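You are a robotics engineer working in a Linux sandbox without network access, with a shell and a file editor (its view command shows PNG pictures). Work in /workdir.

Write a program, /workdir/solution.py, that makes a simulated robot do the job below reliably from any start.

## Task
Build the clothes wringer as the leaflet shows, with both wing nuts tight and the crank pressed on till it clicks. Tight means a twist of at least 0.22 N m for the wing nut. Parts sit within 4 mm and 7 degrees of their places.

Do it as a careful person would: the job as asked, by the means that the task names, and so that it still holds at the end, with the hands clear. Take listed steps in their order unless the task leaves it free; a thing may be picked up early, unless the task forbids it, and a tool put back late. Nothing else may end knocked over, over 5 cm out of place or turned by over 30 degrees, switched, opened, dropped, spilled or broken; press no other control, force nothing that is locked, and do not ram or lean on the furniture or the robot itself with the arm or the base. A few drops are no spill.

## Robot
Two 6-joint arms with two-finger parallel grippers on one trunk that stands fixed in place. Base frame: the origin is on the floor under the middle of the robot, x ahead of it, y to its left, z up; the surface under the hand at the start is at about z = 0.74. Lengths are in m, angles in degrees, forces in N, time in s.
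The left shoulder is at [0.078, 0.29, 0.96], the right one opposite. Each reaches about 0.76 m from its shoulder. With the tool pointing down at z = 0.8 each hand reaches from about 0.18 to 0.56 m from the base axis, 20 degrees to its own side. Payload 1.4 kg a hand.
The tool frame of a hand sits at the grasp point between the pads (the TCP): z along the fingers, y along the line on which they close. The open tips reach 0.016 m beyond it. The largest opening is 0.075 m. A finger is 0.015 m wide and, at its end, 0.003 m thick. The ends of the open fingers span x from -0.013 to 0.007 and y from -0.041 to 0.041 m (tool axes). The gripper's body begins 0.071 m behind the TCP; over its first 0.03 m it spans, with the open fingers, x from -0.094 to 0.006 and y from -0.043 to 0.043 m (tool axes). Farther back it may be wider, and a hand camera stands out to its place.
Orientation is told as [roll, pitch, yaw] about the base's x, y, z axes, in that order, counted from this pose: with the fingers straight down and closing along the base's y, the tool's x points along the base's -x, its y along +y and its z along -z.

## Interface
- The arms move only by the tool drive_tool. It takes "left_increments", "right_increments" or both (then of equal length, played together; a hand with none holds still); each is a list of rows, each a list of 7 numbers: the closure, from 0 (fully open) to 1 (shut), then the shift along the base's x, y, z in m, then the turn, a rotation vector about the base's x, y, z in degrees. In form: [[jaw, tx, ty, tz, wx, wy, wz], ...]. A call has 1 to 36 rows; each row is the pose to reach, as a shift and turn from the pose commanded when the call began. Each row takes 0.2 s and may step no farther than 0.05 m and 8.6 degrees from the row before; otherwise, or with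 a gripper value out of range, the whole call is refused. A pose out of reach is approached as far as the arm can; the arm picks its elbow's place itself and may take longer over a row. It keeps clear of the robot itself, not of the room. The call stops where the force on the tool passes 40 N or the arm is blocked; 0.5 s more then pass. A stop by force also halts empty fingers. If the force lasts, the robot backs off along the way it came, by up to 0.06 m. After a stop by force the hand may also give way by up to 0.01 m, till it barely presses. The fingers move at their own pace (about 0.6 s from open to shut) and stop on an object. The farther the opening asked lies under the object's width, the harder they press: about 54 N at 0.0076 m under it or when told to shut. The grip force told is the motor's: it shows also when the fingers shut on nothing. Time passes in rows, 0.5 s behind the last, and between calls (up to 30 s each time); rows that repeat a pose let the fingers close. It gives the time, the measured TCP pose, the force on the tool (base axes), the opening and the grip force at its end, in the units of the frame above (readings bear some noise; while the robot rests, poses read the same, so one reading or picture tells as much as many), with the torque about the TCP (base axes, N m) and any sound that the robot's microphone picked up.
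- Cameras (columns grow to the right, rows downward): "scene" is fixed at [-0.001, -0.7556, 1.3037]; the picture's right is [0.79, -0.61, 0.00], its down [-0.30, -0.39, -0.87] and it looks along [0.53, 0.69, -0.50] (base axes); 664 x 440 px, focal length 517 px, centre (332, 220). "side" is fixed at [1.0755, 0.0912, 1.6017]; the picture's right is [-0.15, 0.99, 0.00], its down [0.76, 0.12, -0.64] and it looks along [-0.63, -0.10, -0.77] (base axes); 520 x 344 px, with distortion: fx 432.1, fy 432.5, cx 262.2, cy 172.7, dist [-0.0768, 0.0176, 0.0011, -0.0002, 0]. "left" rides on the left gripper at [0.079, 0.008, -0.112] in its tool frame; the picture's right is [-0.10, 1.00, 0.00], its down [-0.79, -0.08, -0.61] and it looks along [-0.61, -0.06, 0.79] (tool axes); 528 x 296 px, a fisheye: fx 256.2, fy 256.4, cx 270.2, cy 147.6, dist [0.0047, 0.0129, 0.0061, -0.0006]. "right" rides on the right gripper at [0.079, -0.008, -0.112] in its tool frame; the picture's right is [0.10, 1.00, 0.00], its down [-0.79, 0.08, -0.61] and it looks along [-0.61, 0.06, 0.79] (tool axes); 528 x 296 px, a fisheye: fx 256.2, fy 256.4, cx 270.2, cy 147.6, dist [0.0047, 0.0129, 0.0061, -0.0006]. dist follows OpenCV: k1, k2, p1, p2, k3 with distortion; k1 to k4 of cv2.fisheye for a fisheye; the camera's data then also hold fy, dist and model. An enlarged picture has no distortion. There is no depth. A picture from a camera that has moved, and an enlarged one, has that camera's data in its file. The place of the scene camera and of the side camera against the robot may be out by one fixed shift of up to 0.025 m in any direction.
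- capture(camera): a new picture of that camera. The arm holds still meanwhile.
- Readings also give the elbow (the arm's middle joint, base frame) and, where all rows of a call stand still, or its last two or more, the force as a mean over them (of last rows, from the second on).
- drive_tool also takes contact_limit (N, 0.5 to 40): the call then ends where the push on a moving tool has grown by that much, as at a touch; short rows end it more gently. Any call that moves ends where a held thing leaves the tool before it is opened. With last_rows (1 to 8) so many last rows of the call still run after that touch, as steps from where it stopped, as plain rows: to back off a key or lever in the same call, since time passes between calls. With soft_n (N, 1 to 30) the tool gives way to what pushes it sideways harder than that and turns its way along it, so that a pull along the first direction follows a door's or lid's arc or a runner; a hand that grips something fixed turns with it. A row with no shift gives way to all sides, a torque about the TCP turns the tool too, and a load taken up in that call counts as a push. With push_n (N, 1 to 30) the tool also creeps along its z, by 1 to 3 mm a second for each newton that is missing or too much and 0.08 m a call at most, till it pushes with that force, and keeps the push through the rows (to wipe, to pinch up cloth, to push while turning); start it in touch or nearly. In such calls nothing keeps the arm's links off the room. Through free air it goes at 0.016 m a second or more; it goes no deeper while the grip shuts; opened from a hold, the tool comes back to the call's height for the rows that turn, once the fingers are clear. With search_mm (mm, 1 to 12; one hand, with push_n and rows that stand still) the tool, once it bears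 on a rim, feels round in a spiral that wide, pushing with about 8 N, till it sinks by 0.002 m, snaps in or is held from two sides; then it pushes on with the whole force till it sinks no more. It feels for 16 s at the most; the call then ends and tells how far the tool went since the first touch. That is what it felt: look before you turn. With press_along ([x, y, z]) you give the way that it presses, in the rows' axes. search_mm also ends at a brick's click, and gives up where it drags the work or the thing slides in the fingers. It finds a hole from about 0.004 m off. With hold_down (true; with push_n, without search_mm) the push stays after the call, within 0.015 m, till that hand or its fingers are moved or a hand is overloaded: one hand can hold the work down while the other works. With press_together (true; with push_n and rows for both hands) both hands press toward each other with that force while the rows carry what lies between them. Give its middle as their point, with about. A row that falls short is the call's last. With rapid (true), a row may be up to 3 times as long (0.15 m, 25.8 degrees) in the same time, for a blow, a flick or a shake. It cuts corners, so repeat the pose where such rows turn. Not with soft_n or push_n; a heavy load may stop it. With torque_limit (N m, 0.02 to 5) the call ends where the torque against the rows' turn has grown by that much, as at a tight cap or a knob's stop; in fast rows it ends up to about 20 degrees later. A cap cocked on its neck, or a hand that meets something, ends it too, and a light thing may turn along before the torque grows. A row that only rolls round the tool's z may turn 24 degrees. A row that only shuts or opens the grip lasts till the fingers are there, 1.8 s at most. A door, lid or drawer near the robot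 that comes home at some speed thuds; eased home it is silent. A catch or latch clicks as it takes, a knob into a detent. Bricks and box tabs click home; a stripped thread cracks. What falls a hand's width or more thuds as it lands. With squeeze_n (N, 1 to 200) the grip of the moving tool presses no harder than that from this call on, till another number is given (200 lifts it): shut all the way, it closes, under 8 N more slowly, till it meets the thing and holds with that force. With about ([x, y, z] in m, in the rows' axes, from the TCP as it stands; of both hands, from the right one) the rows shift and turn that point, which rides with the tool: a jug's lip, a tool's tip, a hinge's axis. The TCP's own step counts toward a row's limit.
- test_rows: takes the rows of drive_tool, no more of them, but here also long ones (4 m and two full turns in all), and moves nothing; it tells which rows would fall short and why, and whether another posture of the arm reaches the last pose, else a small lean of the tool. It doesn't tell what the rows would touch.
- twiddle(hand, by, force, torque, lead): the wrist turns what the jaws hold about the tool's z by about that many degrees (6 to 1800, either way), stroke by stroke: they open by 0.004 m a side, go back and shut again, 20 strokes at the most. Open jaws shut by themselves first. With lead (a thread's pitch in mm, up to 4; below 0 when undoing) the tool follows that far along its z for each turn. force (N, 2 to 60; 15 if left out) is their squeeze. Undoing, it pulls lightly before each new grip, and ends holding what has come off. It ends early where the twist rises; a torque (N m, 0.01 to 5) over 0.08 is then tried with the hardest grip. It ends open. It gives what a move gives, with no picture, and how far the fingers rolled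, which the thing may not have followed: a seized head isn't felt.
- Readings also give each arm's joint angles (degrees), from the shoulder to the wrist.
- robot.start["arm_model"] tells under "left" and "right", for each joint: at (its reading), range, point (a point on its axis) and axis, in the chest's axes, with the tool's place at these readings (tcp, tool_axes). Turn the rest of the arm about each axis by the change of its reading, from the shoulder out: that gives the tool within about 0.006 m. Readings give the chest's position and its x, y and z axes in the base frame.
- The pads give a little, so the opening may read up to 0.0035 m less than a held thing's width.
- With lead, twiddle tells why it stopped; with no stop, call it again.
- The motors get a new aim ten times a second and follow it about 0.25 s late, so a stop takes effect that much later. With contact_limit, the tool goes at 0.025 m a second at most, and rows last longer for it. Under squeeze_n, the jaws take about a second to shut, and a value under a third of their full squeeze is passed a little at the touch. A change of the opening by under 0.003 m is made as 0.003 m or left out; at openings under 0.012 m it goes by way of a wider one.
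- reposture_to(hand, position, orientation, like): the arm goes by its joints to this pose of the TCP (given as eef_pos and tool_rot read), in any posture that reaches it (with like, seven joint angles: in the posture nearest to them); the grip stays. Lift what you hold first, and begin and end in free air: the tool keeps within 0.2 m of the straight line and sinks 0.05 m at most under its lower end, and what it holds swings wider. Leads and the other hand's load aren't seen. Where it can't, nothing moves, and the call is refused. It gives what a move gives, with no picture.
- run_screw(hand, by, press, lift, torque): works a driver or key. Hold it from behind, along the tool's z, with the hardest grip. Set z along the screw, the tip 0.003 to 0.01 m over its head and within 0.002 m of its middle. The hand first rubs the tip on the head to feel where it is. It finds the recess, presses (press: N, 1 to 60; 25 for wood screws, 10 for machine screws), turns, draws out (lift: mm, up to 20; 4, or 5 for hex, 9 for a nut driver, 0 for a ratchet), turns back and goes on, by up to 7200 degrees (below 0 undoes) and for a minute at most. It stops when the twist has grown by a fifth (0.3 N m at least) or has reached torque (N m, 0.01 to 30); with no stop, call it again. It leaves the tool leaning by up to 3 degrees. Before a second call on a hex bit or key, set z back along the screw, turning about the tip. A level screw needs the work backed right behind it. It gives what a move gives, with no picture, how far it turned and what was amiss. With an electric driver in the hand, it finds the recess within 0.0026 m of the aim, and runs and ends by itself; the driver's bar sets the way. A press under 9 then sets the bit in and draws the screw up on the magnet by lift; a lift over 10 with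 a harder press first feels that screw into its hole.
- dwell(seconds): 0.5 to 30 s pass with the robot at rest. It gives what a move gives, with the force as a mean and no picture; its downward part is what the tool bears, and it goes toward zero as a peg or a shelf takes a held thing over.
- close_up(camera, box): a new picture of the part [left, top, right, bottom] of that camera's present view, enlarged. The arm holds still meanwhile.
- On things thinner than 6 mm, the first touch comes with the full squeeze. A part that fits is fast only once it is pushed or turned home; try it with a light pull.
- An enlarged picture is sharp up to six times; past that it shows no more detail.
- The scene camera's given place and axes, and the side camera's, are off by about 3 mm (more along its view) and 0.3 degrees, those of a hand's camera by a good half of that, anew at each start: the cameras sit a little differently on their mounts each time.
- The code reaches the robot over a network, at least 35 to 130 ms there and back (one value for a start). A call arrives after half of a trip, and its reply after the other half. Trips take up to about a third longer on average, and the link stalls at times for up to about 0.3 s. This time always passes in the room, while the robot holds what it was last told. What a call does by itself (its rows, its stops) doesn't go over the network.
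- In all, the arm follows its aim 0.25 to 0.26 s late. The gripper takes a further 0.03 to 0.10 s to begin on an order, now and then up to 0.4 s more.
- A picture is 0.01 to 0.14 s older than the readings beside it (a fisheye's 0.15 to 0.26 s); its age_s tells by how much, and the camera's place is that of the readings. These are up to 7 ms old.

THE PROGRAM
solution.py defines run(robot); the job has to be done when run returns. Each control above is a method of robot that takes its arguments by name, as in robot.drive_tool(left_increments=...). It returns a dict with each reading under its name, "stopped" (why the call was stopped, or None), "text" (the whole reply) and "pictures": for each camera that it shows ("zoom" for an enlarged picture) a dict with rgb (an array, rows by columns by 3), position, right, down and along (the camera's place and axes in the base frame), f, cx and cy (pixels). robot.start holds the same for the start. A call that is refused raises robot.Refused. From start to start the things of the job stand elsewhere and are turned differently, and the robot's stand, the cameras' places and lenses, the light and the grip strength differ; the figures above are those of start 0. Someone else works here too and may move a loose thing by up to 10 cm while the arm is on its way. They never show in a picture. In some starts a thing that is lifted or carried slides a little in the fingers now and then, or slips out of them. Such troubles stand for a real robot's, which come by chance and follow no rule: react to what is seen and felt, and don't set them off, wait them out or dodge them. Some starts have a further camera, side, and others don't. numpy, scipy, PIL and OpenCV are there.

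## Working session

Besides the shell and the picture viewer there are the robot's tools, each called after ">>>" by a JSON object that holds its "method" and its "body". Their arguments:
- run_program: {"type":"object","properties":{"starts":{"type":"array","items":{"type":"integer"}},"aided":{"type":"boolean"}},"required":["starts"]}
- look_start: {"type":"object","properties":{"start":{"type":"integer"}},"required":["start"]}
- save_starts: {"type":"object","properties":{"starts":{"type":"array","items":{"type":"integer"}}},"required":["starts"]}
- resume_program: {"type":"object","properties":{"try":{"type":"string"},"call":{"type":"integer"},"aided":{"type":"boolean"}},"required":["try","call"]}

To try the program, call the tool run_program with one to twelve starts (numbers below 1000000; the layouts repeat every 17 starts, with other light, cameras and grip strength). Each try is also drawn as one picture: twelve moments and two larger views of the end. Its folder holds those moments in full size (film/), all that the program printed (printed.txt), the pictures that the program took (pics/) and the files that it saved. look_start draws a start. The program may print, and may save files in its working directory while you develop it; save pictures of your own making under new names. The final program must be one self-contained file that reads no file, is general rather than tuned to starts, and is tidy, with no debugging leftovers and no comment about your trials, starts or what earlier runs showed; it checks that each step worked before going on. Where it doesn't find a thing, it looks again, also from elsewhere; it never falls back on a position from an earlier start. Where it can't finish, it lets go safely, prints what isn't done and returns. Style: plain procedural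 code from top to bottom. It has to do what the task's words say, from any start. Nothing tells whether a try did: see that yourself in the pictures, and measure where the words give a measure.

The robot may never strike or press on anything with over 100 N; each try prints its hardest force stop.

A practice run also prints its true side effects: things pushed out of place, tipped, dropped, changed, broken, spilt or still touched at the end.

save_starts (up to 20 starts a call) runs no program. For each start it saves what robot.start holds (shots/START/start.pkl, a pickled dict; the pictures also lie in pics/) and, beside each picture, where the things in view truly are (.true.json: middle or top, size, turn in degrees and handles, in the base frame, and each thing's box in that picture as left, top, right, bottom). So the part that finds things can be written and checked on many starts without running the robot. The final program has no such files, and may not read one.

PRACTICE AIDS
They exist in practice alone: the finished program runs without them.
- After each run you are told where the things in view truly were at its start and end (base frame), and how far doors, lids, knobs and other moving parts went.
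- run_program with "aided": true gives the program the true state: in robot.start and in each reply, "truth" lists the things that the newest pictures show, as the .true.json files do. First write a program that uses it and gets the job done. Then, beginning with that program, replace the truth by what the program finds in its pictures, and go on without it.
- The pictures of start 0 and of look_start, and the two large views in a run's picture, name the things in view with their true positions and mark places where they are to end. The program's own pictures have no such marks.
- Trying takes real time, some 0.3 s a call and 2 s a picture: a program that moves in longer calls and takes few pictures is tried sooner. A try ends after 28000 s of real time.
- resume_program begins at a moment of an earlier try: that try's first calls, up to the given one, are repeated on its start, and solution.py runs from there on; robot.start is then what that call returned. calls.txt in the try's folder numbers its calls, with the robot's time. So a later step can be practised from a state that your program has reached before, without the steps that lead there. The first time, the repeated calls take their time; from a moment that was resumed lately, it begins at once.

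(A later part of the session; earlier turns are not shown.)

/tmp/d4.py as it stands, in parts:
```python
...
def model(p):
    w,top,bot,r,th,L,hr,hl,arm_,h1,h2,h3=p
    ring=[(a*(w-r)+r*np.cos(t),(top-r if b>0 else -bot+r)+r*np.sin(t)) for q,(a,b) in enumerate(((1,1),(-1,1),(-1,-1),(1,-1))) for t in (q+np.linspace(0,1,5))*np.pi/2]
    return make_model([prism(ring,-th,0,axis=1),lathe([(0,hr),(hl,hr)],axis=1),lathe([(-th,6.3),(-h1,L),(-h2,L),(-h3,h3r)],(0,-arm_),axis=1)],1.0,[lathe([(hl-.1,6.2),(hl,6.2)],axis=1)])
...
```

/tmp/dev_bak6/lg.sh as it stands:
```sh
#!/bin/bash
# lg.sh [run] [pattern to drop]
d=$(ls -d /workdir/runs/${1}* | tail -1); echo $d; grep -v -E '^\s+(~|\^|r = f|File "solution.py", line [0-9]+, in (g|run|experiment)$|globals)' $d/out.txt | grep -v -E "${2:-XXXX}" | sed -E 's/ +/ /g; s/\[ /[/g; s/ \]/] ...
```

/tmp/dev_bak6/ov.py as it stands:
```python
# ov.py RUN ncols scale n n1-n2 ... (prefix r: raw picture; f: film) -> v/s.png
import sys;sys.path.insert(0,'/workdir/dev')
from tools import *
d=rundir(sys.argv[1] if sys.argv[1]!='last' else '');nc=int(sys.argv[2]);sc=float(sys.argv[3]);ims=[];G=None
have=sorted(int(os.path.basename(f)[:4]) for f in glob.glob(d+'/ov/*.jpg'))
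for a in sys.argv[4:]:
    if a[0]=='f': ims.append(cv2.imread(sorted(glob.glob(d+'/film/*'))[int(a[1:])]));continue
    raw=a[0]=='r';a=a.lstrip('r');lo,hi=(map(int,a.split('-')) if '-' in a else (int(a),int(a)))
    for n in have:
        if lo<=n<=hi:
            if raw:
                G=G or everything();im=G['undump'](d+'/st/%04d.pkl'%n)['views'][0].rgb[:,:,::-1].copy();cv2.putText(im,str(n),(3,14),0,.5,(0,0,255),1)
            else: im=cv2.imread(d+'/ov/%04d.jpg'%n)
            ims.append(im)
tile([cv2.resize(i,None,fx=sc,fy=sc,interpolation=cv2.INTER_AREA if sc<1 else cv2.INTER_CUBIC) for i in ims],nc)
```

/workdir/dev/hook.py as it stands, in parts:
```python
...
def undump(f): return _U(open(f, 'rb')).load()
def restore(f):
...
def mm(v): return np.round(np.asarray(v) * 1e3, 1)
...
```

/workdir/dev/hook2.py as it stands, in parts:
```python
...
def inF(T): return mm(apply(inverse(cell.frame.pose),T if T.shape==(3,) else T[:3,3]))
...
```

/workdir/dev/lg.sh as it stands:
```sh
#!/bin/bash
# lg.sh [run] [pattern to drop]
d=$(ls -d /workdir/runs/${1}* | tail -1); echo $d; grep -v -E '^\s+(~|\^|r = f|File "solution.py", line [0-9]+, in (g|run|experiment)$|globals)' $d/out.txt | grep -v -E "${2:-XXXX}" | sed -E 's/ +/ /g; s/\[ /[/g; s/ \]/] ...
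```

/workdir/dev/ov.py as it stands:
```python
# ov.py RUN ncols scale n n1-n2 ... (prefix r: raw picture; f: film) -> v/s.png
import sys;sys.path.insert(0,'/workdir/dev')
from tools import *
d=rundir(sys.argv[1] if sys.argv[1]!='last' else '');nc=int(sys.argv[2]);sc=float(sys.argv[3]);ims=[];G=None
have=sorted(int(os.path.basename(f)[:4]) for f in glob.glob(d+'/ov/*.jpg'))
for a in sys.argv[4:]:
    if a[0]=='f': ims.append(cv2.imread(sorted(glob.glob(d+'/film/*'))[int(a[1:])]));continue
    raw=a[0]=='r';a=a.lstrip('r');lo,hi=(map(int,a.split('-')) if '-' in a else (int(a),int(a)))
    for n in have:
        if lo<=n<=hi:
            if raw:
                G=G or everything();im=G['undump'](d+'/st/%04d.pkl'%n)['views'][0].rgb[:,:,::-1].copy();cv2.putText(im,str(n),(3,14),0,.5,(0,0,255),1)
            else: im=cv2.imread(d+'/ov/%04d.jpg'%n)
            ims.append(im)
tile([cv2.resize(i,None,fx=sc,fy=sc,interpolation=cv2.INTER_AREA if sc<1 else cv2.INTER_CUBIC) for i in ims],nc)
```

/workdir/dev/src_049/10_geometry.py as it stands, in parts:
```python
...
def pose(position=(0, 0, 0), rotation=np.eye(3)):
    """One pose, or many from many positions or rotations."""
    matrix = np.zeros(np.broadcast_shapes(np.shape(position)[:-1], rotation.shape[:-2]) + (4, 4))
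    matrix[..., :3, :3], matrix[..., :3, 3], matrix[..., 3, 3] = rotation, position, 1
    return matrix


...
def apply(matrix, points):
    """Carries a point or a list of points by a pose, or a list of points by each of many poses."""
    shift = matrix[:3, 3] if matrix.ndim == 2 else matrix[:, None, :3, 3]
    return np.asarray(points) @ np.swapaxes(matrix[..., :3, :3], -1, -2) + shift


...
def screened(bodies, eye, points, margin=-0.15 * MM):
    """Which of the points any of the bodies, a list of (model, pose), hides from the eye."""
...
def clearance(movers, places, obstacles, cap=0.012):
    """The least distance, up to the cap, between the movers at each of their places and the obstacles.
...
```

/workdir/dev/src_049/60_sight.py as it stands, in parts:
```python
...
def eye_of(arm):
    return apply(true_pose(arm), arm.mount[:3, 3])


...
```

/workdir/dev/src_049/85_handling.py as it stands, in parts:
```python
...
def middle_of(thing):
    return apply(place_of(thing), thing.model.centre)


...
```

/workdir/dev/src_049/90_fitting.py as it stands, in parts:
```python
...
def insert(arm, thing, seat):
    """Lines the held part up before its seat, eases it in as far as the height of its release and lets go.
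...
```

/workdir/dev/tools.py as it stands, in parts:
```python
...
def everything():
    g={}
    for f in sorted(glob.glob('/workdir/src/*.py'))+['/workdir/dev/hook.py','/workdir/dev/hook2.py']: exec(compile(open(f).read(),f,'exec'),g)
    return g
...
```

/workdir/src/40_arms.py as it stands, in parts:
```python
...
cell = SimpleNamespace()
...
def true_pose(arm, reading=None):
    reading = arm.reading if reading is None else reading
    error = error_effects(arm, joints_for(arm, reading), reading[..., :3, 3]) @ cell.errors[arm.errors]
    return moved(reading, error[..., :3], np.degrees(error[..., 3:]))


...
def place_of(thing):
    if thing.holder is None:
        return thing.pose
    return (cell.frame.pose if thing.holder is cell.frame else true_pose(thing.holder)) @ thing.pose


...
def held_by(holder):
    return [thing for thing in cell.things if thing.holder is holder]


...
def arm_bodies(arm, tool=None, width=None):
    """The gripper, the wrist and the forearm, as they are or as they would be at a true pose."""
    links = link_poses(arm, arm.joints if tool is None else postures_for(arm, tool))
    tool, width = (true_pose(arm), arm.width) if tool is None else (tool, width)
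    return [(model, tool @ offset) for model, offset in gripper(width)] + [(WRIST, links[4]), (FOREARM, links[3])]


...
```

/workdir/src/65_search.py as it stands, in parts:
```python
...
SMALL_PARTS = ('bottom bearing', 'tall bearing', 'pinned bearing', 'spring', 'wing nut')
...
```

```bash
cd /workdir && cat > /tmp/t.py <<'E'
import sys;sys.path.insert(0,'/workdir/dev')
from tools import *
g=everything();globals().update(g)
for n in ('0712','0732'):
    d=restore(f'runs/049_start76/st/{n}.pkl')
    arm=cell.arms[0]
    T=true_pose(arm)
    print(n,mm(T[:3,3]),arm.joints.round(1),'eye',mm(eye_of(arm)),'frame',mm(cell.frame.pose[:3,3]), 'sag',arm.sag.round(2))
    for m,p in arm_bodies(arm):
        c=apply(p,m.corners); print('  minx',mm(c[c[:,0].argmin()]),'minz',mm(c[c[:,2].argmin()]))
    print([ (t.kind,inF(middle_of(t))) for t in held_by(None)])
E
python3 /tmp/t.py; python3 dev/ov.py 049_start76 3 0.8 708-735
```

```text
0712 [310.2 221.2 762.6] [-17.8  15.8 129.   18.4   2.4 -16.3] eye [203.6 240.9 848. ] frame [551.9 112.3 740. ] sag [ 0.01 -0.42  0.26 -0.19 -0.55  0.29]
  minx [283.2 243.2 828.1] minz [310.6 238.  745.6]
  minx [276.8 184.8 827.3] minz [306.8 203.3 745.1]
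  minx [265.7 223.6 952.9] minz [279.5 179.5 822. ]
  minx [177.9 213.4 852.6] minz [197.9 211.4 838.4]
  minx [ 229.5  205.8 1033.4] minz [270.3 192.7 891.7]
  minx [  82.7  248.7 1218.4] minz [ 225.6  202.8 1006.1]
[('frame', array([  0. ,  -0. , 103.4])), ('parts board', array([-167.7,    3.4,    4.1])), ('crank', array([-179.1, -240.3,   19.5])), ('feed board', array([-63.9, 375. ,  27.3])), ('feed board', array([ -67.8, -436.3,   21.1])), ('wing nut', array([-235.6,  113.4,    8.1]))]
0732 [313.8 223.  765.3] [-17.1  15.7 128.3  19.2   2.4 -17. ] eye [206.6 240.5 850.5] frame [551.2 112.1 740. ] sag [ 0.43 -0.69  0.03  0.25 -0.43  0.47]
  minx [286.2 244.6 830.7] minz [313.8 239.8 748.3]
  minx [281.1 186.  830.1] minz [310.9 205.  747.9]
  minx [269.  224.9 955.6] minz [284.  180.8 824.8]
  minx [181.6 212.4 855.1] minz [201.7 210.8 841. ]
  minx [ 232.8  207.1 1035.5] minz [273.9 194.5 893.9]
  minx [  82.8  249.1 1217.8] minz [ 229.1  204.  1007.6]
[('frame', array([  0. ,   0. , 103.4])), ('parts board', array([-167. ,    3.8,    4.1])), ('crank', array([-178.6, -239.9,   19.5])), ('feed board', array([-62.8, 375.3,  27.4])), ('feed board', array([ -67.6, -436. ,   21.1])), ('wing nut', array([-234.6,  114.2,    8. ]))]
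```

View /workdir/v/s.png

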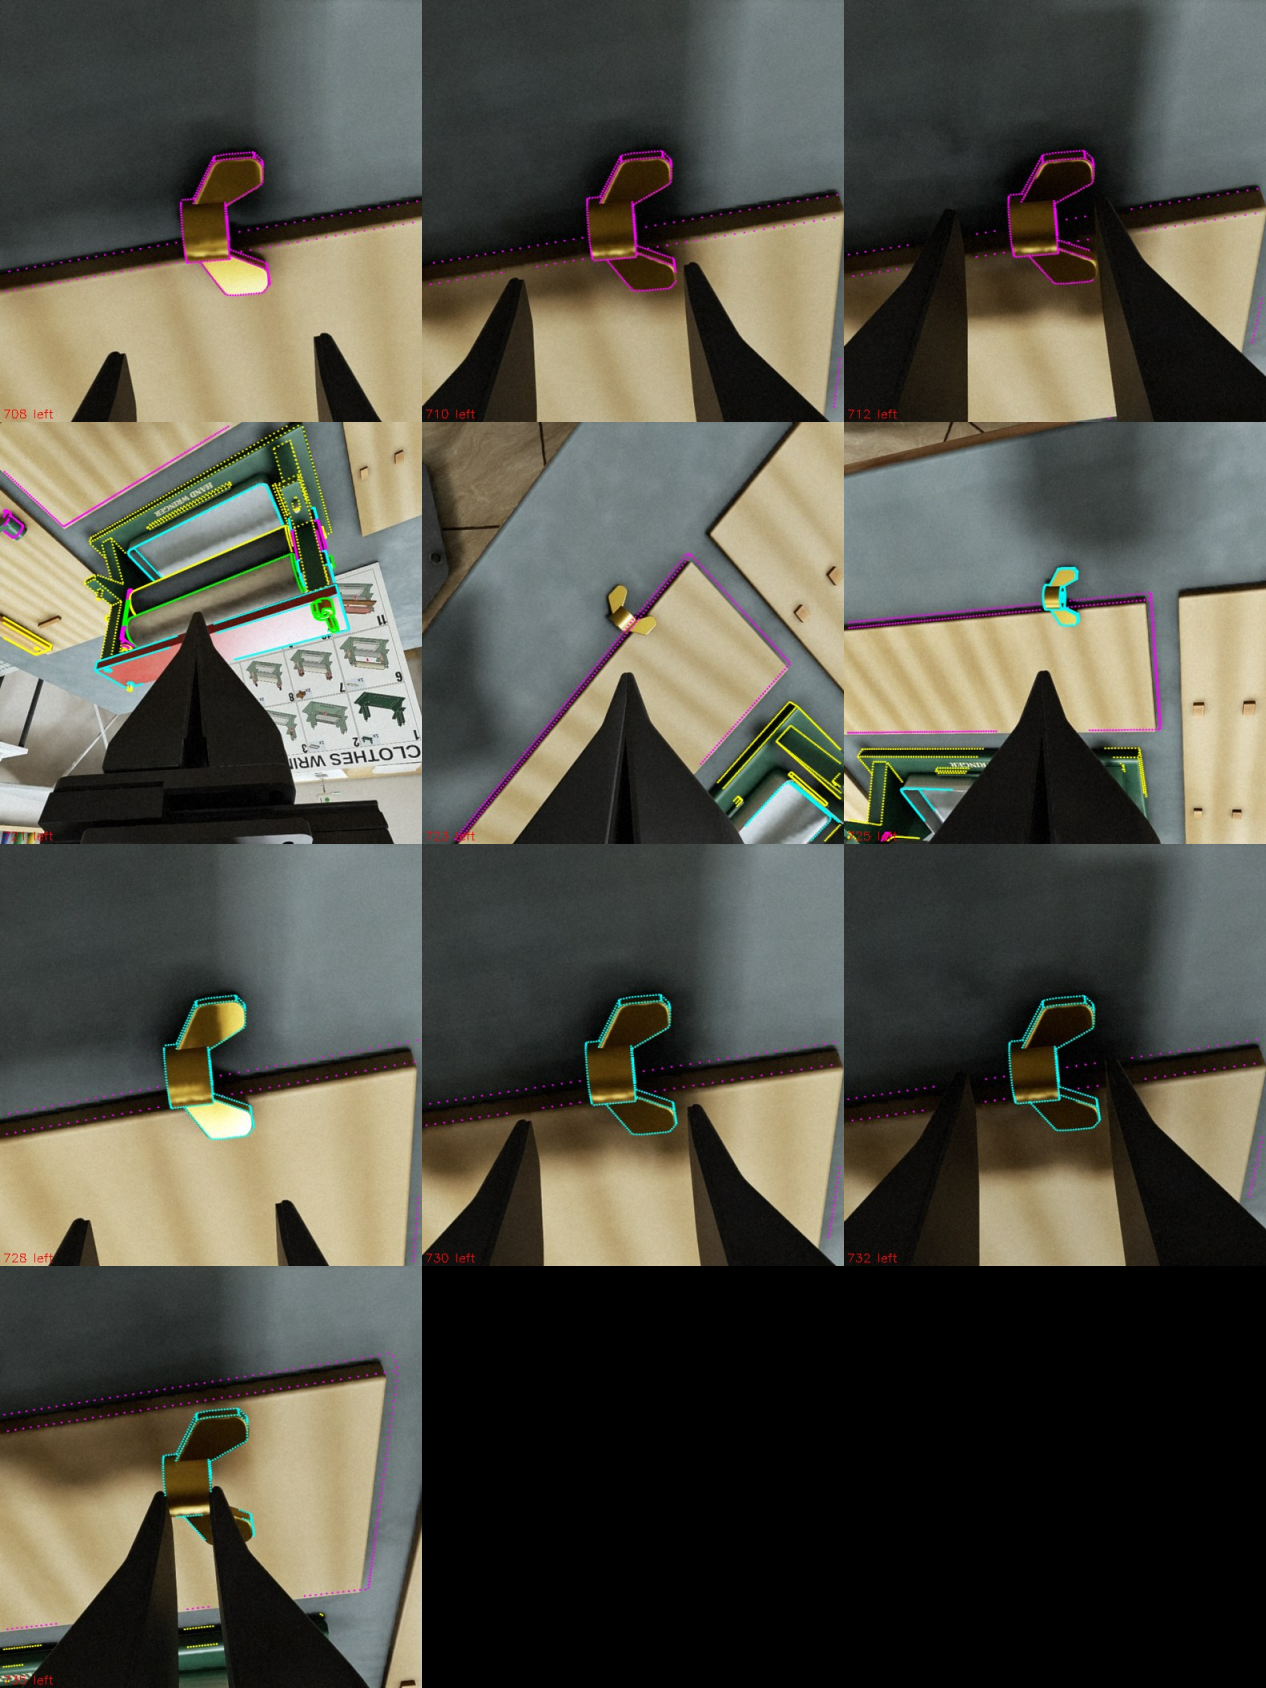

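```bash
cd /workdir && for s in 61 66 72 76; do echo == $s; dev/lg.sh 049_start$s " fit " | grep -B9 -A7 "^feed board: .*out of reach" | cut -c1-330; done
```

```text
== 61
[915 1730s] swing 23 26.3 34.8 [2.2 -0.8 -2.1] [0.15 0.02 0.36]
[916 1731s] swing 21 23.9 34.8 [3.8 0.4 -3.3] [0.15 0.01 0.39]
[917 1733s] SOUND right hand out of reach, approached as far as the arm can: row 1 (row 1: the arm can't take that pose from this posture; short by 0.0 m and 3.0 degrees)
[920 1738s] == CK wing nut wall 4375 cpu 563
[921 1747s] TAKE l feed board [-59.1 377.7 24.1] w46 tilt30 yaw0 [0. 0. 7.]
[929 1757s] took 45.2 [0. -0.1 0.1] [-0.1 0. 0.]
[931 1759s] PASS [296.9 -1.8 887.] [-11.78 43.95 28.43] tilt52 yaw-111
[933 1767s] TAKE r feed board [-205.8 -65.4 150.6] w10 tilt69 yaw98 [17. -131. 5.]
[935 1772s] SOUND right hand out of reach, approached as far as the arm can: row 11 (row 11: joint 4 at its end (1 is at the shoulder); short by 0.015 m and 7.0 degrees)
feed board: the right arm was stopped: a pose was out of reach
[935 1772s] RECOVER
[940 1777s] PASS [296.9 98.2 887.] [-11.78 43.95 28.43] tilt52 yaw-111
[943 1785s] TAKE r feed board [-202.7 32.2 148.9] w10 tilt70 yaw97 [-13. -131. 5.]
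[952 1798s] took 9.6 [0.8 -0.5 0.] [0. 0. -0.3]
[957 1805s] PASS [376.5 0. 887.] [0. 45. 0.] tilt64 yaw62
[959 1811s] TAKE l feed board [-124.6 -63.7 151.4] w10 tilt70 yaw-70 [17. 131. 5.]
[968 1824s] took 9.6 [0.1 0.4 0.] [0. 0. 0.3]
== 66
[923 1772s] M lr L0 [56.4 -0.1 97.2] [0.2 -0.1 -0.1] v [0.6 0.6] F 
[923 1772s] sits True [[0.1, -0.1, 0.6], [-0.2, -0.1, -0.1]]
[923 1772s] ended at [56.4 -0.1 97.2] [-0.19 -0.26 179.92]
[923 1772s] == CK feed board wall 4395 cpu 548
[924 1781s] TAKE l feed board [-64.7 377.4 22.5] w46 tilt20 yaw-2 [0. -30. 7.]
[932 1794s] took 45.2 [0. -0.7 0.7] [-0.1 0. 0.]
[934 1796s] PASS [296.9 -1.8 887.6] [-11.78 43.95 28.43] tilt49 yaw-122
[936 1804s] TAKE r feed board [-216.8 92.7 150.7] w10 tilt49 yaw3 [-10. 40. 5.]
[939 1810s] SOUND right hand out of reach, approached as far as the arm can: row 4 (row 4: the arm would meet the other arm; short by 0.013 m and 3.0 degrees)
feed board: the right arm was stopped: a pose was out of reach
[939 1810s] RECOVER
[944 1816s] PASS [296.9 -101.8 887.5] [-11.78 43.95 28.43] tilt49 yaw-122
[947 1823s] TAKE r feed board [-216.1 -8.9 151.3] w10 tilt48 yaw2 [-10. 40. 5.]
[957 1839s] took 9.5 [-0.5 -0. 0.] [0. 0. 0.1]
[963 1849s] INSERT r feed board [-56.5 0. 97.] h1 tilt89 yaw-19
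[966 1855s] M r L32 [-54.9 -2.9 128.1] [-0.4 3.2 1.1] v [6. 5.9] F [-2. -1. 1.]
[967 1865s] post l True [-160.4 60.2 427.4]
== 72
[1027 1903s] M lr L0 [57.4 0.3 97.3] [0.1 -0.2 0.] v [0.6 1.2] F 
[1027 1903s] sits True [[0.9, 0.3, 0.6], [0.9, 0.3, 0.1]]
[1027 1903s] ended at [57.4 0.3 97.3] [0.1 -0.15 0.01]
[1027 1903s] == CK feed board wall 4997 cpu 605
[1029 1913s] TAKE l feed board [-58.3 373.2 23.] w46 tilt31 yaw0 [0. -30. 7.]
[1038 1926s] took 45.4 [0. -0.3 -1.5] [0. 0. 0.]
[1040 1928s] PASS [296.9 -1.8 888.6] [-11.78 43.95 28.43] tilt52 yaw-111
[1042 1935s] TAKE r feed board [-245.4 90.1 151.3] w10 tilt49 yaw3 [-10. 40. 5.]
[1045 1942s] SOUND right hand out of reach, approached as far as the arm can: row 5 (row 5: the arm would meet the other arm; short by 0.006 m and 1.0 degrees)
feed board: the right arm was stopped: a pose was out of reach
[1045 1942s] RECOVER
[1050 1949s] PASS [296.9 -101.8 888.6] [-11.78 43.95 28.43] tilt51 yaw-113
[1053 1956s] TAKE r feed board [-249.8 -16.7 150.9] w10 tilt49 yaw2 [-10. 40. 5.]
[1063 1972s] took 9.5 [1.5 0.2 0.] [0. 0. -0.2]
[1069 1982s] INSERT r feed board [-56.5 0. 97.] h1 tilt91 yaw-19
[1072 1987s] M r NOFRAME L32 [-54.6 1.4 132.3] [-1.3 -0.3 0.4] v [6.6 6.8] F [-3. -2. 1.]
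[1073 1998s] post l True [-135.9 91. 428.5]
== 76
[1005 1910s] M lr L0 [57. 0.3 97.1] [0.1 -0. -0.] v [0.6 0.6] F 
[1005 1910s] sits True [[0.6, 0.3, 0.3], [0.4, 0.3, -0.1]]
[1005 1910s] ended at [57. 0.3 97.1] [0.08 -0.01 -0.04]
[1005 1910s] == CK feed board wall 4747 cpu 601
[1006 1920s] TAKE r feed board [-67.6 -435.4 21.] w46 tilt30 yaw-2 [0. -30. 7.]
[1015 1932s] took 45.0 [0. -1.8 1.] [-0.1 0. 0.]
[1017 1933s] PASS [296.9 1.8 886.6] [57.99 -15.54 140.] tilt53 yaw111
[1019 1940s] TAKE l feed board [-248.7 -113.3 149.5] w10 tilt48 yaw-3 [10. 40. 5.]
[1022 1948s] SOUND left hand out of reach, approached as far as the arm can: row 5 (row 5: the arm would meet the other arm; short by 0.007 m and 2.0 degrees)
feed board: the left arm was stopped: a pose was out of reach
[1022 1948s] RECOVER
[1027 1954s] PASS [296.9 101.8 886.6] [57.99 -15.54 140.] tilt52 yaw111
[1030 1960s] TAKE l feed board [-250.8 -8.7 150.9] w10 tilt48 yaw-2 [10. 40. 5.]
[1040 1976s] took 9.6 [0.1 -0.7 0.] [0. 0. -0.]
[1045 1985s] INSERT l feed board [-56.5 0. 97.] h1 tilt89 yaw20
[1048 1990s] M l L32 [-51.5 3.3 134.1] [1.2 -0.8 -0.8] v [6.2 6.5] F [-2. 2. 1.]
[1050 2001s] post r True [-120.2 -241.6 428.2]
```

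```bash
cd /workdir && ls runs/049_start66/st | tr '\n' ' '; cat > /tmp/t.py <<'E'
import sys;sys.path.insert(0,'/workdir/dev')
from tools import *
g=everything();globals().update(g)
names=['f1','f2','hand','cam','wrist','fore']
for r,ns in (('66',range(936,960)),('72',range(1042,1066)),('76',range(1019,1042))):
  for n in ns:
    f=f'runs/049_start{r}/st/{n:04d}.pkl'
    if not os.path.exists(f): continue
    d=restore(f)
    A,B=[arm_bodies(a) for a in cell.arms]
    c=sorted((min(clearance([a],np.eye(4)[None],[b],0.1)[0],clearance([b],np.eye(4)[None],[a],0.1)[0]),names[i],names[j]) for i,a in enumerate(A) for j,b in enumerate(B) if i>1 and j>1)
    print(r,n,[(round(x*1e3),a,b) for x,a,b in c[:3]])
E
python3 /tmp/t.py
```

```text
0252.pkl 0253.pkl 0257.pkl 0259.pkl 0261.pkl 0264.pkl 0267.pkl 0268.pkl 0270.pkl 0271.pkl 0272.pkl 0274.pkl 0275.pkl 0276.pkl 0278.pkl 0279.pkl 0280.pkl 0283.pkl 0284.pkl 0285.pkl 0291.pkl 0292.pkl 0296.pkl 0301.pkl 0305.pkl 0307.pkl 0311.pkl 0313.pkl 0315.pkl 0319.pkl 0370.pkl 0375.pkl 0376.pkl 0381.pkl 0383.pkl 0385.pkl 0389.pkl 0391.pkl 0392.pkl 0394.pkl 0395.pkl 0397.pkl 0398.pkl 0400.pkl 0401.pkl 0405.pkl 0406.pkl 0410.pkl 0412.pkl 0414.pkl 0420.pkl 0423.pkl 0425.pkl 0428.pkl 0430.pkl 0432.pkl 0435.pkl 0437.pkl 0438.pkl 0895.pkl 0896.pkl 0898.pkl 0899.pkl 0900.pkl 0902.pkl 0903.pkl 0904.pkl 0906.pkl 0907.pkl 0908.pkl 0910.pkl 0911.pkl 0912.pkl 0916.pkl 0917.pkl 0918.pkl 0921.pkl 0922.pkl 0923.pkl 0927.pkl 0929.pkl 0931.pkl 0934.pkl 0936.pkl 0941.pkl 0944.pkl 0947.pkl 0951.pkl 0953.pkl 0955.pkl 0963.pkl ck0035.pkl ck0063.pkl ck0098.pkl ck0139.pkl ck0177.pkl ck0217.pkl ck0253.pkl ck0292.pkl ck0343.pkl ck0376.pkl ck0406.pkl ck0454.pkl ck0510.pkl ck0685.pkl ck0857.pkl ck0923.pkl ck0996.pkl ck1110.pkl 66 936 [(100, 'cam', 'cam'), (100, 'cam',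 'fore'), (100, 'cam', 'hand')]
66 941 [(21, 'fore', 'wrist'), (40, 'fore', 'hand'), (44, 'wrist', 'hand')]
66 944 [(90, 'wrist', 'hand'), (100, 'cam', 'cam'), (100, 'cam', 'fore')]
66 947 [(100, 'cam', 'cam'), (100, 'cam', 'fore'), (100, 'cam', 'hand')]
66 951 [(61, 'fore', 'wrist'), (74, 'fore', 'hand'), (90, 'cam', 'hand')]
66 953 [(44, 'fore', 'wrist'), (57, 'cam', 'hand'), (68, 'hand', 'hand')]
66 955 [(35, 'fore', 'wrist'), (39, 'cam', 'hand'), (46, 'hand', 'hand')]
72 1042 [(100, 'cam', 'cam'), (100, 'cam', 'fore'), (100, 'cam', 'hand')]
72 1047 [(16, 'fore', 'wrist'), (39, 'fore', 'hand'), (43, 'wrist', 'hand')]
72 1050 [(72, 'wrist', 'hand'), (100, 'cam', 'cam'), (100, 'cam', 'fore')]
72 1053 [(100, 'cam', 'cam'), (100, 'cam', 'fore'), (100, 'cam', 'hand')]
72 1057 [(57, 'fore', 'wrist'), (78, 'fore', 'hand'), (89, 'cam', 'hand')]
72 1059 [(39, 'fore', 'wrist'), (49, 'cam', 'hand'), (61, 'hand', 'hand')]
72 1061 [(30, 'cam', 'hand'), (32, 'fore', 'wrist'), (43, 'hand', 'hand')]
76 1019 [(100, 'cam', 'cam'), (100, 'cam', 'fore'), (100, 'cam', 'hand')]
76 1025 [(18, 'wrist', 'fore'), (41, 'hand', 'fore'), (45, 'hand', 'wrist')]
76 1027 [(100, 'cam', 'cam'), (100, 'cam', 'fore'), (100, 'cam', 'hand')]
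76 1030 [(100, 'cam', 'cam'), (100, 'cam', 'fore'), (100, 'cam', 'hand')]
76 1034 [(59, 'wrist', 'fore'), (82, 'hand', 'fore'), (90, 'hand', 'cam')]
76 1036 [(43, 'wrist', 'fore'), (49, 'hand', 'cam'), (61, 'hand', 'hand')]
76 1038 [(27, 'hand', 'cam'), (31, 'wrist', 'fore'), (41, 'hand', 'hand')]
```

```bash
cd /workdir && for s in 81 90 94; do echo == $s; dev/lg.sh 049_start$s | grep -B14 -A3 "^wing nut: .*not seen in the hand" | cut -c1-200; done
```

```text
== 81
[528 896s] took 10.2 [0.7 0. 0.] [0. 0. 0.4]
[530 898s] fit l wing nut 0.75 n82 x1 e27 [-0.8 -0.9 -0.5] [-0.1 -0.2 0.5]
[530 898s] SETDOWN [-3.9 297.8 13.4] tilt60 yaw19
[533 907s] fit l wing nut 0.75 n81 x1 e27 [1.1 -0.2 -0.5] [0.3 -0.6 -0.6]
[536 913s] TAKE l wing nut [-3.9 297.8 18.4] w4 tilt30 yaw-60 [13.5 0. 15.]
[539 921s] fit l wing nut 0.72 n137 x3 e40 [-1.6 1.8 -0.] [0.1 0.1 -5.4]
[541 923s] fit l wing nut 0.68 n136 x1 e35 [-0.6 0.6 0.2] [-0.2 0.2 -0.5]
[543 926s] fit l wing nut 0.69 n135 x0 e36 [-0.1 0.3 0.4] [-0.2 -0.1 -0.]
[545 930s] took 2.9 [-0.2 -0. 0.1] [0. 0.1 0.]
[547 931s] fit l wing nut 0.70 n5 x3 e0 [0.5 -1.4 0.5] [-8.3 -3.8 -0.]
[548 931s] fit l wing nut 0.31 n38 x93 e-35 [-18.7 -4.8 17.1] [19.5 5.9 -2.6]
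[548 931s] fit l wing nut 0.72 n13 x0 e4 BOLD [-1.2 1.4 1.5] [-4.3 -3.2 -0.4]
[549 931s] fit l wing nut 0.73 n5 x1 e1 [0.3 -1. 0.6] [-8.1 -3.6 0.]
[549 931s] PUT_AWAY
wing nut: the wing nut is not seen in the hand
[552 940s] RECOVER
[556 945s] fit l frame 0.73 n87 x2 e26 [2.5 -1.1 0.6] [-0.1 0.2 0.2]
[556 945s] SEARCH wing nut
== 90
[538 1018s] fit l wing nut 0.78 n107 x0 e39 [0.3 0.2 -0.2] [-0. -0. -0.3]
[539 1020s] took 10.0 [-0.2 0.7 0.] [0. 0. 0.]
[541 1022s] fit l wing nut 0.72 n89 x1 e26 [-0.1 -0.8 -1.1] [0. -1.1 1.1]
[541 1022s] SETDOWN [-3.7 298.5 13.4] tilt60 yaw19
[543 1032s] fit l wing nut 0.75 n89 x1 e29 [0.8 -0.2 -0.4] [0.5 -1.4 -0.1]
[546 1037s] TAKE l wing nut [-3.7 298.5 18.4] w4 tilt30 yaw-60 [13.5 0. 15.]
[549 1048s] fit l wing nut 0.72 n133 x1 e40 [1.6 -2.7 -0.9] [-0.1 0.6 0.7]
[551 1051s] fit l wing nut 0.68 n136 x0 e35 [-0.1 -0.2 0.4] [-0.2 0.1 0.1]
[553 1054s] fit l wing nut 0.71 n133 x1 e38 [0.6 -0.3 -0.7] [-0.2 -0.3 0.1]
[554 1056s] took 3.0 [0.7 -0. 0.6] [0. -0.3 0.]
[556 1058s] fit l wing nut 0.88 n7 x5 e2 [0.5 -1.1 -1.5] [-8.4 -5.2 0.2]
[557 1058s] fit l wing nut 0.92 n6 x0 e3 [0.2 -0.6 -1.2] [-8.1 -5. 0.3]
[558 1058s] fit l wing nut 0.85 n7 x1 e2 [0.4 -1. -1.5] [-7.9 -5. 0.2]
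[558 1058s] PUT_AWAY
wing nut: the wing nut is not seen in the hand
[562 1068s] RECOVER
[566 1075s] fit l frame 0.71 n82 x1 e23 [0.7 -1.3 -0.6] [-0.1 0.2 0.]
[566 1075s] SEARCH wing nut
== 94
[548 1012s] fit r wing nut 0.74 n87 x0 e28 [0.2 -0.4 0.8] [0.5 0.7 -0.1]
[548 1012s] SETDOWN [-2.3 295.7 13.4] tilt60 yaw31
[551 1027s] fit r wing nut 0.68 n87 x0 e23 [-0.4 -0.6 0.3] [0.5 0. 0.8]
[556 1044s] TAKE l wing nut [-2.3 295.7 18.4] w4 tilt30 yaw-60 [13.5 0. 15.]
[559 1050s] fit l wing nut 0.69 n137 x26 e28 [2.4 5.5 -0.7] [-0.1 -0.5 -15.2]
[559 1050s] fit l wing nut 0.69 n137 x3 e37 BOLD [2.3 5.6 -0.6] [-0.1 -0.5 -15.2]
[561 1053s] fit l wing nut 0.66 n136 x4 e31 [-0.9 -0.8 -0.7] [0.2 0.1 -1.5]
[563 1056s] fit l wing nut 0.67 n135 x2 e33 [-0.4 -0.1 0.3] [-0.2 -0. -0.9]
[564 1058s] took 2.9 [-0.2 -0. -1.1] [0. -0.5 0.]
[566 1060s] fit l wing nut 0.66 n3 x2 e-0 [0.4 -1.9 0.4] [-9.8 -2.8 0.]
[567 1060s] fit l wing nut 0.21 n36 x48 e-24 [15.6 -13.2 9.8] [-42.8 -11.8 0.7]
[567 1060s] fit l wing nut 0.71 n2 x1 e0 BOLD [2.6 -9.2 1.9] [-47.2 -13.7 -0.4]
[568 1060s] fit l wing nut 0.50 n14 x7 e-1 [-1.8 -3.9 -0.1] [-20.2 -6.5 1.]
[568 1060s] PUT_AWAY
wing nut: the wing nut is not seen in the hand
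[572 1070s] RECOVER
[576 1077s] fit l frame 0.69 n81 x1 e22 [0.8 -1.1 -0.5] [0. 0.1 0.1]
[576 1077s] SEARCH wing nut
```

```bash
cd /workdir && python3 dev/ov.py 049_start81 4 0.7 539-549; cat dev/dry.sh; sed -n 1,180p src/60_sight.py
```

```text
#!/bin/bash
# dry.sh a b S1 S2 : dry runs of two layouts
export OMP_NUM_THREADS=1 OPENBLAS_NUM_THREADS=1; a=$1; b=$2; shift; shift
for s in "$@"; do python3 -u /workdir/dev/fake.py $s $a $b > /tmp/f$s.txt 2>&1 & done; wait
for s in "$@"; do echo "--- $s"; grep -v -E " M | settle|took|ended|sits|push|==" /tmp/f$s.txt | cut -c1-120 | sed -E 's/ +/ /g; s/\[ /[/g'; tail -1 /tmp/f$s.txt; done


# ---------------------------------------------------------------- looking with the hands' cameras

GOOD_FIT = 0.42


def eye_of(arm):
    return apply(true_pose(arm), arm.mount[:3, 3])


def in_lens(arm, point):
    """Where the hand's fisheye shows a point, and whether that is within its picture."""
    local = apply(inverse(true_pose(arm) @ arm.mount), point)
    pixel = (arm.lens['cx'], arm.lens['cy']) + arm.lens['f'] * np.arctan2(np.hypot(*local[:2]), local[2]) * unit(local[:2])
    return pixel, ((pixel > 0) & (pixel < arm.lens['rgb'].shape[1::-1])).all()


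def snap(arm, point, radius):
    """An enlarged picture of what lies within the radius of a point."""
    distance = np.linalg.norm(point - eye_of(arm))
    half = np.clip(arm.lens['f'] * np.arctan2(radius, distance), 25, 145)
    middle = in_lens(arm, point)[0].clip(half, np.array(arm.lens['rgb'].shape[1::-1]) - half)
    box = [int(edge) for edge in (*(middle - half), *(middle + half))]
    view = make_view(cell.robot.close_up(camera=arm.name, box=box)['pictures']['zoom'])
    view.arm, view.reading, view.width, view.other_arm = arm, arm.reading, arm.width, arm_bodies(other_arm(arm))
    age_errors()
    update_view(view)
    return view


def update_view(view):
    tool = true_pose(view.arm, view.reading)
    view.pose = tool @ view.arm.mount
    view.screens = [(model, tool @ offset) for model, offset in gripper(view.width)[:3]] + view.other_arm + [(STAND, np.eye(4))]


def find_fingers(arm):
    """Corrects the camera's place on the hand from where it shows the fingers."""
    view = snap(arm, apply(true_pose(arm), -0.015 * Z), 0.06)
    view.pose, view.screens = arm.mount, [(HAND, np.eye(4))]
    fit = refine([view], gripper(arm.width)[:2], arm.mount[:3, 3], spread_of(2 * MM, 0.15), (14, 8, 4, 3))
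    if fit.score > 0.3:
        arm.mount = inverse(fit.motion) @ arm.mount


def effects_on(thing, pivot):
    """How the filter's errors shift a thing's point and turn the thing."""
    effects = np.zeros((6, len(cell.errors)))
    if cell.frame in (thing, thing.holder):
        effects[:, FRAME_ERRORS] = carried(cell.frame.pose, pivot)
    elif thing.holder is not None:
        effects[:, thing.holder.errors] = error_effects(thing.holder, thing.holder.joints, pivot)
    if thing is cell.subject:
        effects[:, SUBJECT_ERRORS] = carried(place_of(thing) @ pose(thing.model.centre), pivot)
    return effects


def doubt_against_frame(thing, pivot):
    effects = effects_on(thing, pivot) - effects_on(cell.frame, pivot)
    return effects @ cell.doubt @ effects.T


def take_up(thing, shift, degrees):
    """Makes the thing the subject, its pose in doubt by so much along and about the base's axes."""
    cell.subject = thing
    set_doubt(SUBJECT_ERRORS, spread_of(shift, degrees, place_of(thing)[:3, :3].T))


def upset(thing):
    """What the filter's doubt grows by if the frame or the subject has slid on the table or between the pads, or been shifted."""
    extra, errors = np.zeros_like(cell.doubt), FRAME_ERRORS if thing is cell.frame else SUBJECT_ERRORS
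    if thing.holder in cell.arms:
        extra[errors, errors] = spread_of((6 * MM, 0.5 * MM, 6 * MM), (1, 10, 1), thing.pose[:3, :3].T)
    elif thing.holder is None and thing.model.size > 0.1:
        extra[errors, errors] = spread_of((8 * MM, 8 * MM, 0.1 * MM), (0.02, 0.02, 2), thing.pose[:3, :3].T)
    else:
        extra[errors, errors] = spread_of(6 * MM, min(10, 0.3 / thing.model.size))
    return extra


def fit_in(view, thing, doubt):
    """Fits a thing to the view near its expected pose. The evidence weighs the edges met against the surprise.

    A roller's soft outline tells little of how it tips toward the camera, and a few of the frame's rounded edges little of its turn.
    """
    place = place_of(thing)
    screens = bodies_of(other for other in cell.things if other is not thing)
    shown = visible_edges(view, thing.model, place, screens)
    points = apply(place, thing.model.points[shown] if len(shown) else thing.model.centre[None])
    pivot, levers = points.mean(0), np.sqrt(points.var(0).sum() - points.var(0)) + MM
    effects = effects_on(thing, pivot)
    effects[:, view.arm.errors] -= error_effects(view.arm, joints_for(view.arm, view.reading), pivot)
    expected = effects @ doubt @ effects.T
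    fit = register(view, (thing.model, place), pivot, 2 * expected + spread_of(0.7 * MM, 0.3), screens)
    shift, spin = difference(fit.motion @ pose(pivot), pose(pivot))
    sight = view.pose[:3, 3] - pivot
    angles = 0.1 + 0.01 / thing.model.size + np.array([3, 3, 0]) * ('roller' in thing.kind)
    flaws = spread_of(np.linalg.norm(sight) * np.array([0.001, 0.001, 0.003]), angles, facing(unit(sight)))
    flaws[3:, 3:] += np.diag(0.6 * MM / levers) ** 2 * (thing is cell.frame)
    fit.twist, fit.effects, fit.doubt = np.r_[shift, np.radians(spin)], effects, doubt
    fit.weight = np.linalg.solve(np.eye(6) + fit.information @ (flaws + expected), fit.information)
    fit.evidence = fit.count * (fit.score - GOOD_FIT + 0.05 * (thing.kind == 'spring')) - fit.twist @ fit.weight @ fit.twist / 3
    return fit


def learn(view, fit):
    """Updates the filter, and the poses that it looks after, with a fit."""
    linked = fit.doubt @ fit.effects.T
    cell.errors += linked @ fit.weight @ fit.twist
    cell.doubt = fit.doubt - linked @ fit.weight @ linked.T
    cell.doubt = (cell.doubt + cell.doubt.T) / 2
    for body, errors, centre in ((cell.frame, FRAME_ERRORS, 0), (cell.subject, SUBJECT_ERRORS, 1)):
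        if body is not None:
            pivot, twist = pose(centre * body.model.centre), cell.errors[errors]
            body.pose = body.pose @ pivot @ pose(twist[:3], rot(np.degrees(twist[3:]))) @ inverse(pivot)
        cell.errors[errors] = 0
    cell.table = cell.frame.pose[2, 3]
    update_view(view)


def observe(view, thing, least=3, bold=True):
    """Measures the frame or the subject in the view, if bold also where it may have slid. Tells whether it was seen."""
    fit = fit_in(view, thing, cell.doubt)
    if bold and fit.count > 25 and (fit.score < (0.47 if thing is cell.frame else 0.62) or fit.twist @ fit.weight @ fit.twist > 20):
        bolder = fit_in(view, thing, cell.doubt + upset(thing))
        bolder.evidence -= 6 + 0.06 * bolder.count
        fit = max(fit, bolder, key=lambda fit: fit.evidence)
    if fit.evidence > least:
        learn(view, fit)
    return fit.evidence > least


def directions(leans, bearings):
    """Unit vectors that lean from the vertical by so many degrees, toward each of the bearings."""
    return [rot(Z, bearing) @ rot(Y, lean) @ Z for lean in leans for bearing in bearings]


def facing(side):
    """A rotation whose z axis points against the side."""
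    return Rotation.align_vectors([-side], [Z])[0].as_matrix()


def look_from(arm, point, distance, sides, costs=None, avoid=()):
    """Moves the camera to see a point from one of the sides, the cheaper or else the earlier the better.

    The distance may differ from side to side. Tells whether the camera got there.
    """
    tools, merits = [], []
    eyes = point + np.reshape(distance, (-1, 1)) * sides
    for side, eye, cost in zip(sides, eyes, np.linspace(0, 15, len(sides)) if costs is None else costs):
        for raised in (15, 5):
            tools += list(pose(eye, rot(side, np.arange(0, 360, 20)) @ facing(side) @ rot(X, -raised)))
            merits += [raised / 3 - cost] * 18
    tools = np.array(tools) @ inverse(arm.mount)
    joints = postures_for(arm, tools)
    merits += leeway(joints).clip(None, 12) - np.abs(joints - arm.joints).max(1) / 20 - np.abs(joints[:, 5]) / 15
    movers = gripper(arm.width) + [(thing.model, thing.pose) for thing in held_by(arm)]
    usable = np.flatnonzero((leeway(joints) > 2) & (height_of(movers, tools) > cell.table + 0.03))
    usable = usable[clearance(movers, tools[usable], surroundings(arm) + list(avoid), 0.025) > 0.02]
    for index in usable[np.argsort(-merits[usable])][:30 + len(sides) // 3]:
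        apart = clearance(arm_bodies(arm, tools[index], arm.width), np.eye(4)[None], avoid, 0.025)[0]
        postures = route(arm, tools[index]) if min(apart, room_along(arm, joints[[index]])[0]) > 0.018 else None
        if postures is not None:
            travel(arm, tools[index], postures)
            return True
    return False


def blur_from(eye, point, thing, screens):
    """The 6 x 6 spread that a close picture of a point, taken from the eye, would leave in a thing's pose."""
    view = SimpleNamespace(pose=pose(eye, facing(unit(eye - point))), f=264 / 0.06 * np.linalg.norm(eye - point), cx=264, cy=264,
                           rgb=np.empty((528, 528, 0)), screens=screens)
    place, information = place_of(thing), inverse(spread_of(0.02, 10))
    index = visible_edges(view, thing.model, place, bodies_of(other for other in cell.things if other is not thing), most=150)
    if len(index):
        points = apply(place, thing.model.points[index])
        slopes = edge_slopes(view, points, edge_pixels(view, points, thing.model.tangents[index] @ place[:3, :3].T)[1], point)
        information += slopes.T @ slopes / 20
    return inverse(information)
```

View /workdir/v/s.png

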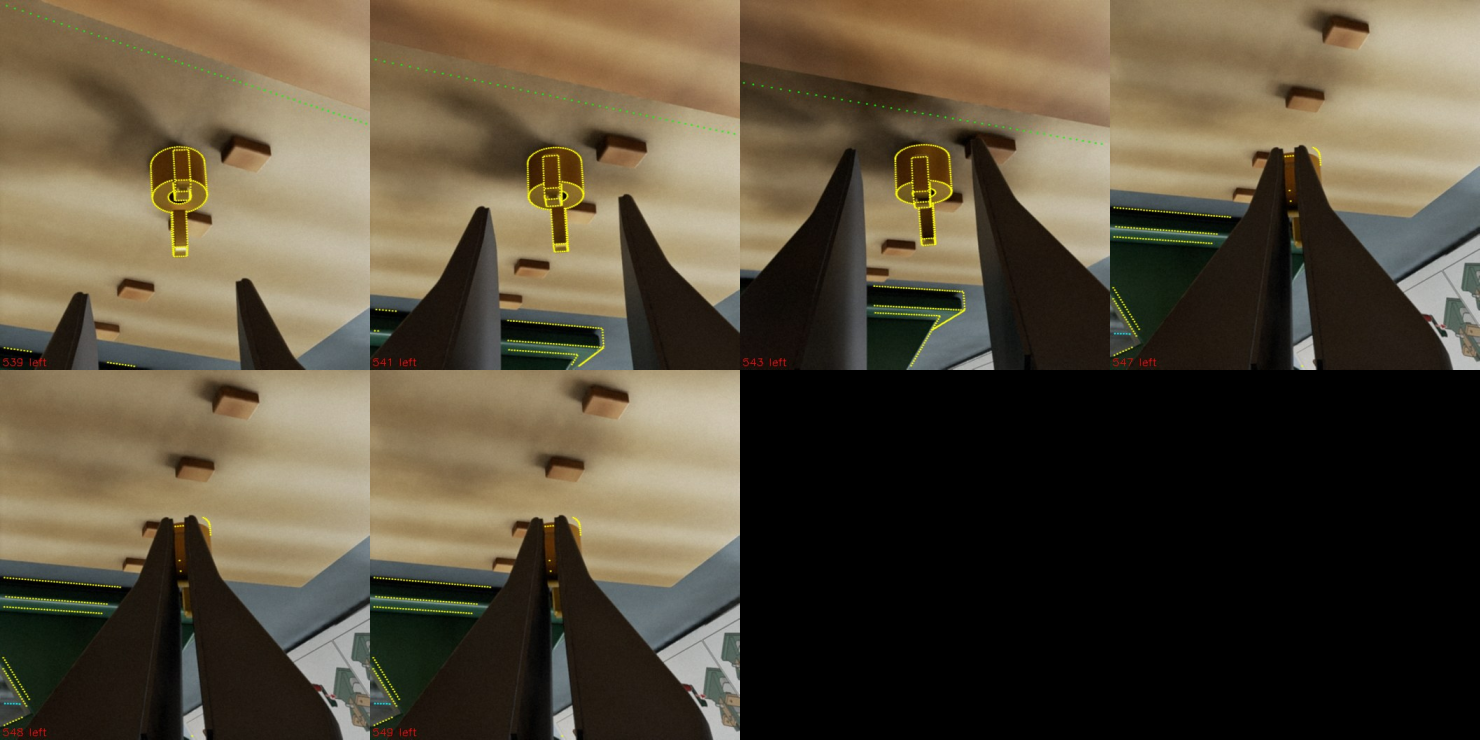

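```bash
cd /workdir && grep -n -A16 "^def hidden\b\|^def hidden(\|^def screened" src/*.py | cut -d- -f3- | head -60; cat > /tmp/t.py <<'E'
import sys;sys.path.insert(0,'/workdir/dev')
from tools import *
g=everything();globals().update(g)
for f in sorted(glob.glob('runs/049_start*/st/0*.pkl'))[::3]:
    d=undump(f);vars(cell).clear();vars(cell).update(d['cell'])
    v=d['views'][0]; arm=v.arm
    for t in held_by(arm):
        if t.kind in SMALL_PARTS:
            p=apply(place_of(t),t.model.points[::5])
            s=screened(arm_bodies(arm)[:2],eye_of(arm),p).mean()
            print(t.kind.replace(' ','_'),f[14:16],round(t.width*1e3),round(s,1))
E
python3 /tmp/t.py | sort | uniq -c | awk '{k=$2" w"$4" "$5; a[k]=a[k]" "$3} END{for(k in a) print k":"a[k]}' | sort
```

```text
    """Which of the points the model, grown by the margin, hides from the eye, all in the model's frame."""
    result = np.zeros(len(points), bool)
    rays = eye - points
    lengths = (rays * rays).sum(1)
    for planes, middle, radius in zip(model.solids, model.middles, model.radii + margin):
        share = np.clip(((middle - points) * rays).sum(1) / lengths, 0, 1)
        near = np.flatnonzero(~result & (((points + share[:, None] * rays - middle) ** 2).sum(1) < radius ** 2))
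        if len(near):
            height = points[near] @ planes[:, :3].T + planes[:, 3] - margin
            slope = rays[near] @ planes[:, :3].T + 1e-12
            crossing = -height / slope
            result[near] = np.where(slope < 0, crossing, 0).max(1).clip(0) < np.where(slope > 0, crossing, 1).min(1)
    return result



    """Which of the points any of the bodies, a list of (model, pose), hides from the eye."""
    result = np.zeros(len(points), bool)
    for model, place in bodies:
        back = inverse(place)
        result[~result] = hidden(model, apply(back, eye), apply(back, points[~result]), margin)
    return result


def distances(model, points, cap):
    """How far points lie from the model, up to the cap, all in the model's frame."""
    flat = points.reshape(-1, 3)
    result = np.full(len(flat), cap)
    near = np.arange(len(flat))
    for axis, (low, high) in enumerate(zip(model.boxes[:, 0].min(0), model.boxes[:, 1].max(0))):
        near = near[np.abs(flat[near, axis] - (low + high) / 2) < (high - low) / 2 + cap]
    columns = flat[near].T.copy()
bottom_bearing w27 0.1: 72 81 94
pinned_bearing w27 0.0: 69 76 82 94
pinned_bearing w27 0.1: 94
spring w17 0.0: 66
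wing_nut w11 0.1: 61 70 94
wing_nut w11 0.2: 76 90
wing_nut w36 0.1: 70
wing_nut w4 0.1: 61
wing_nut w4 0.6: 81
wing_nut w4 0.7: 81 90 94
```

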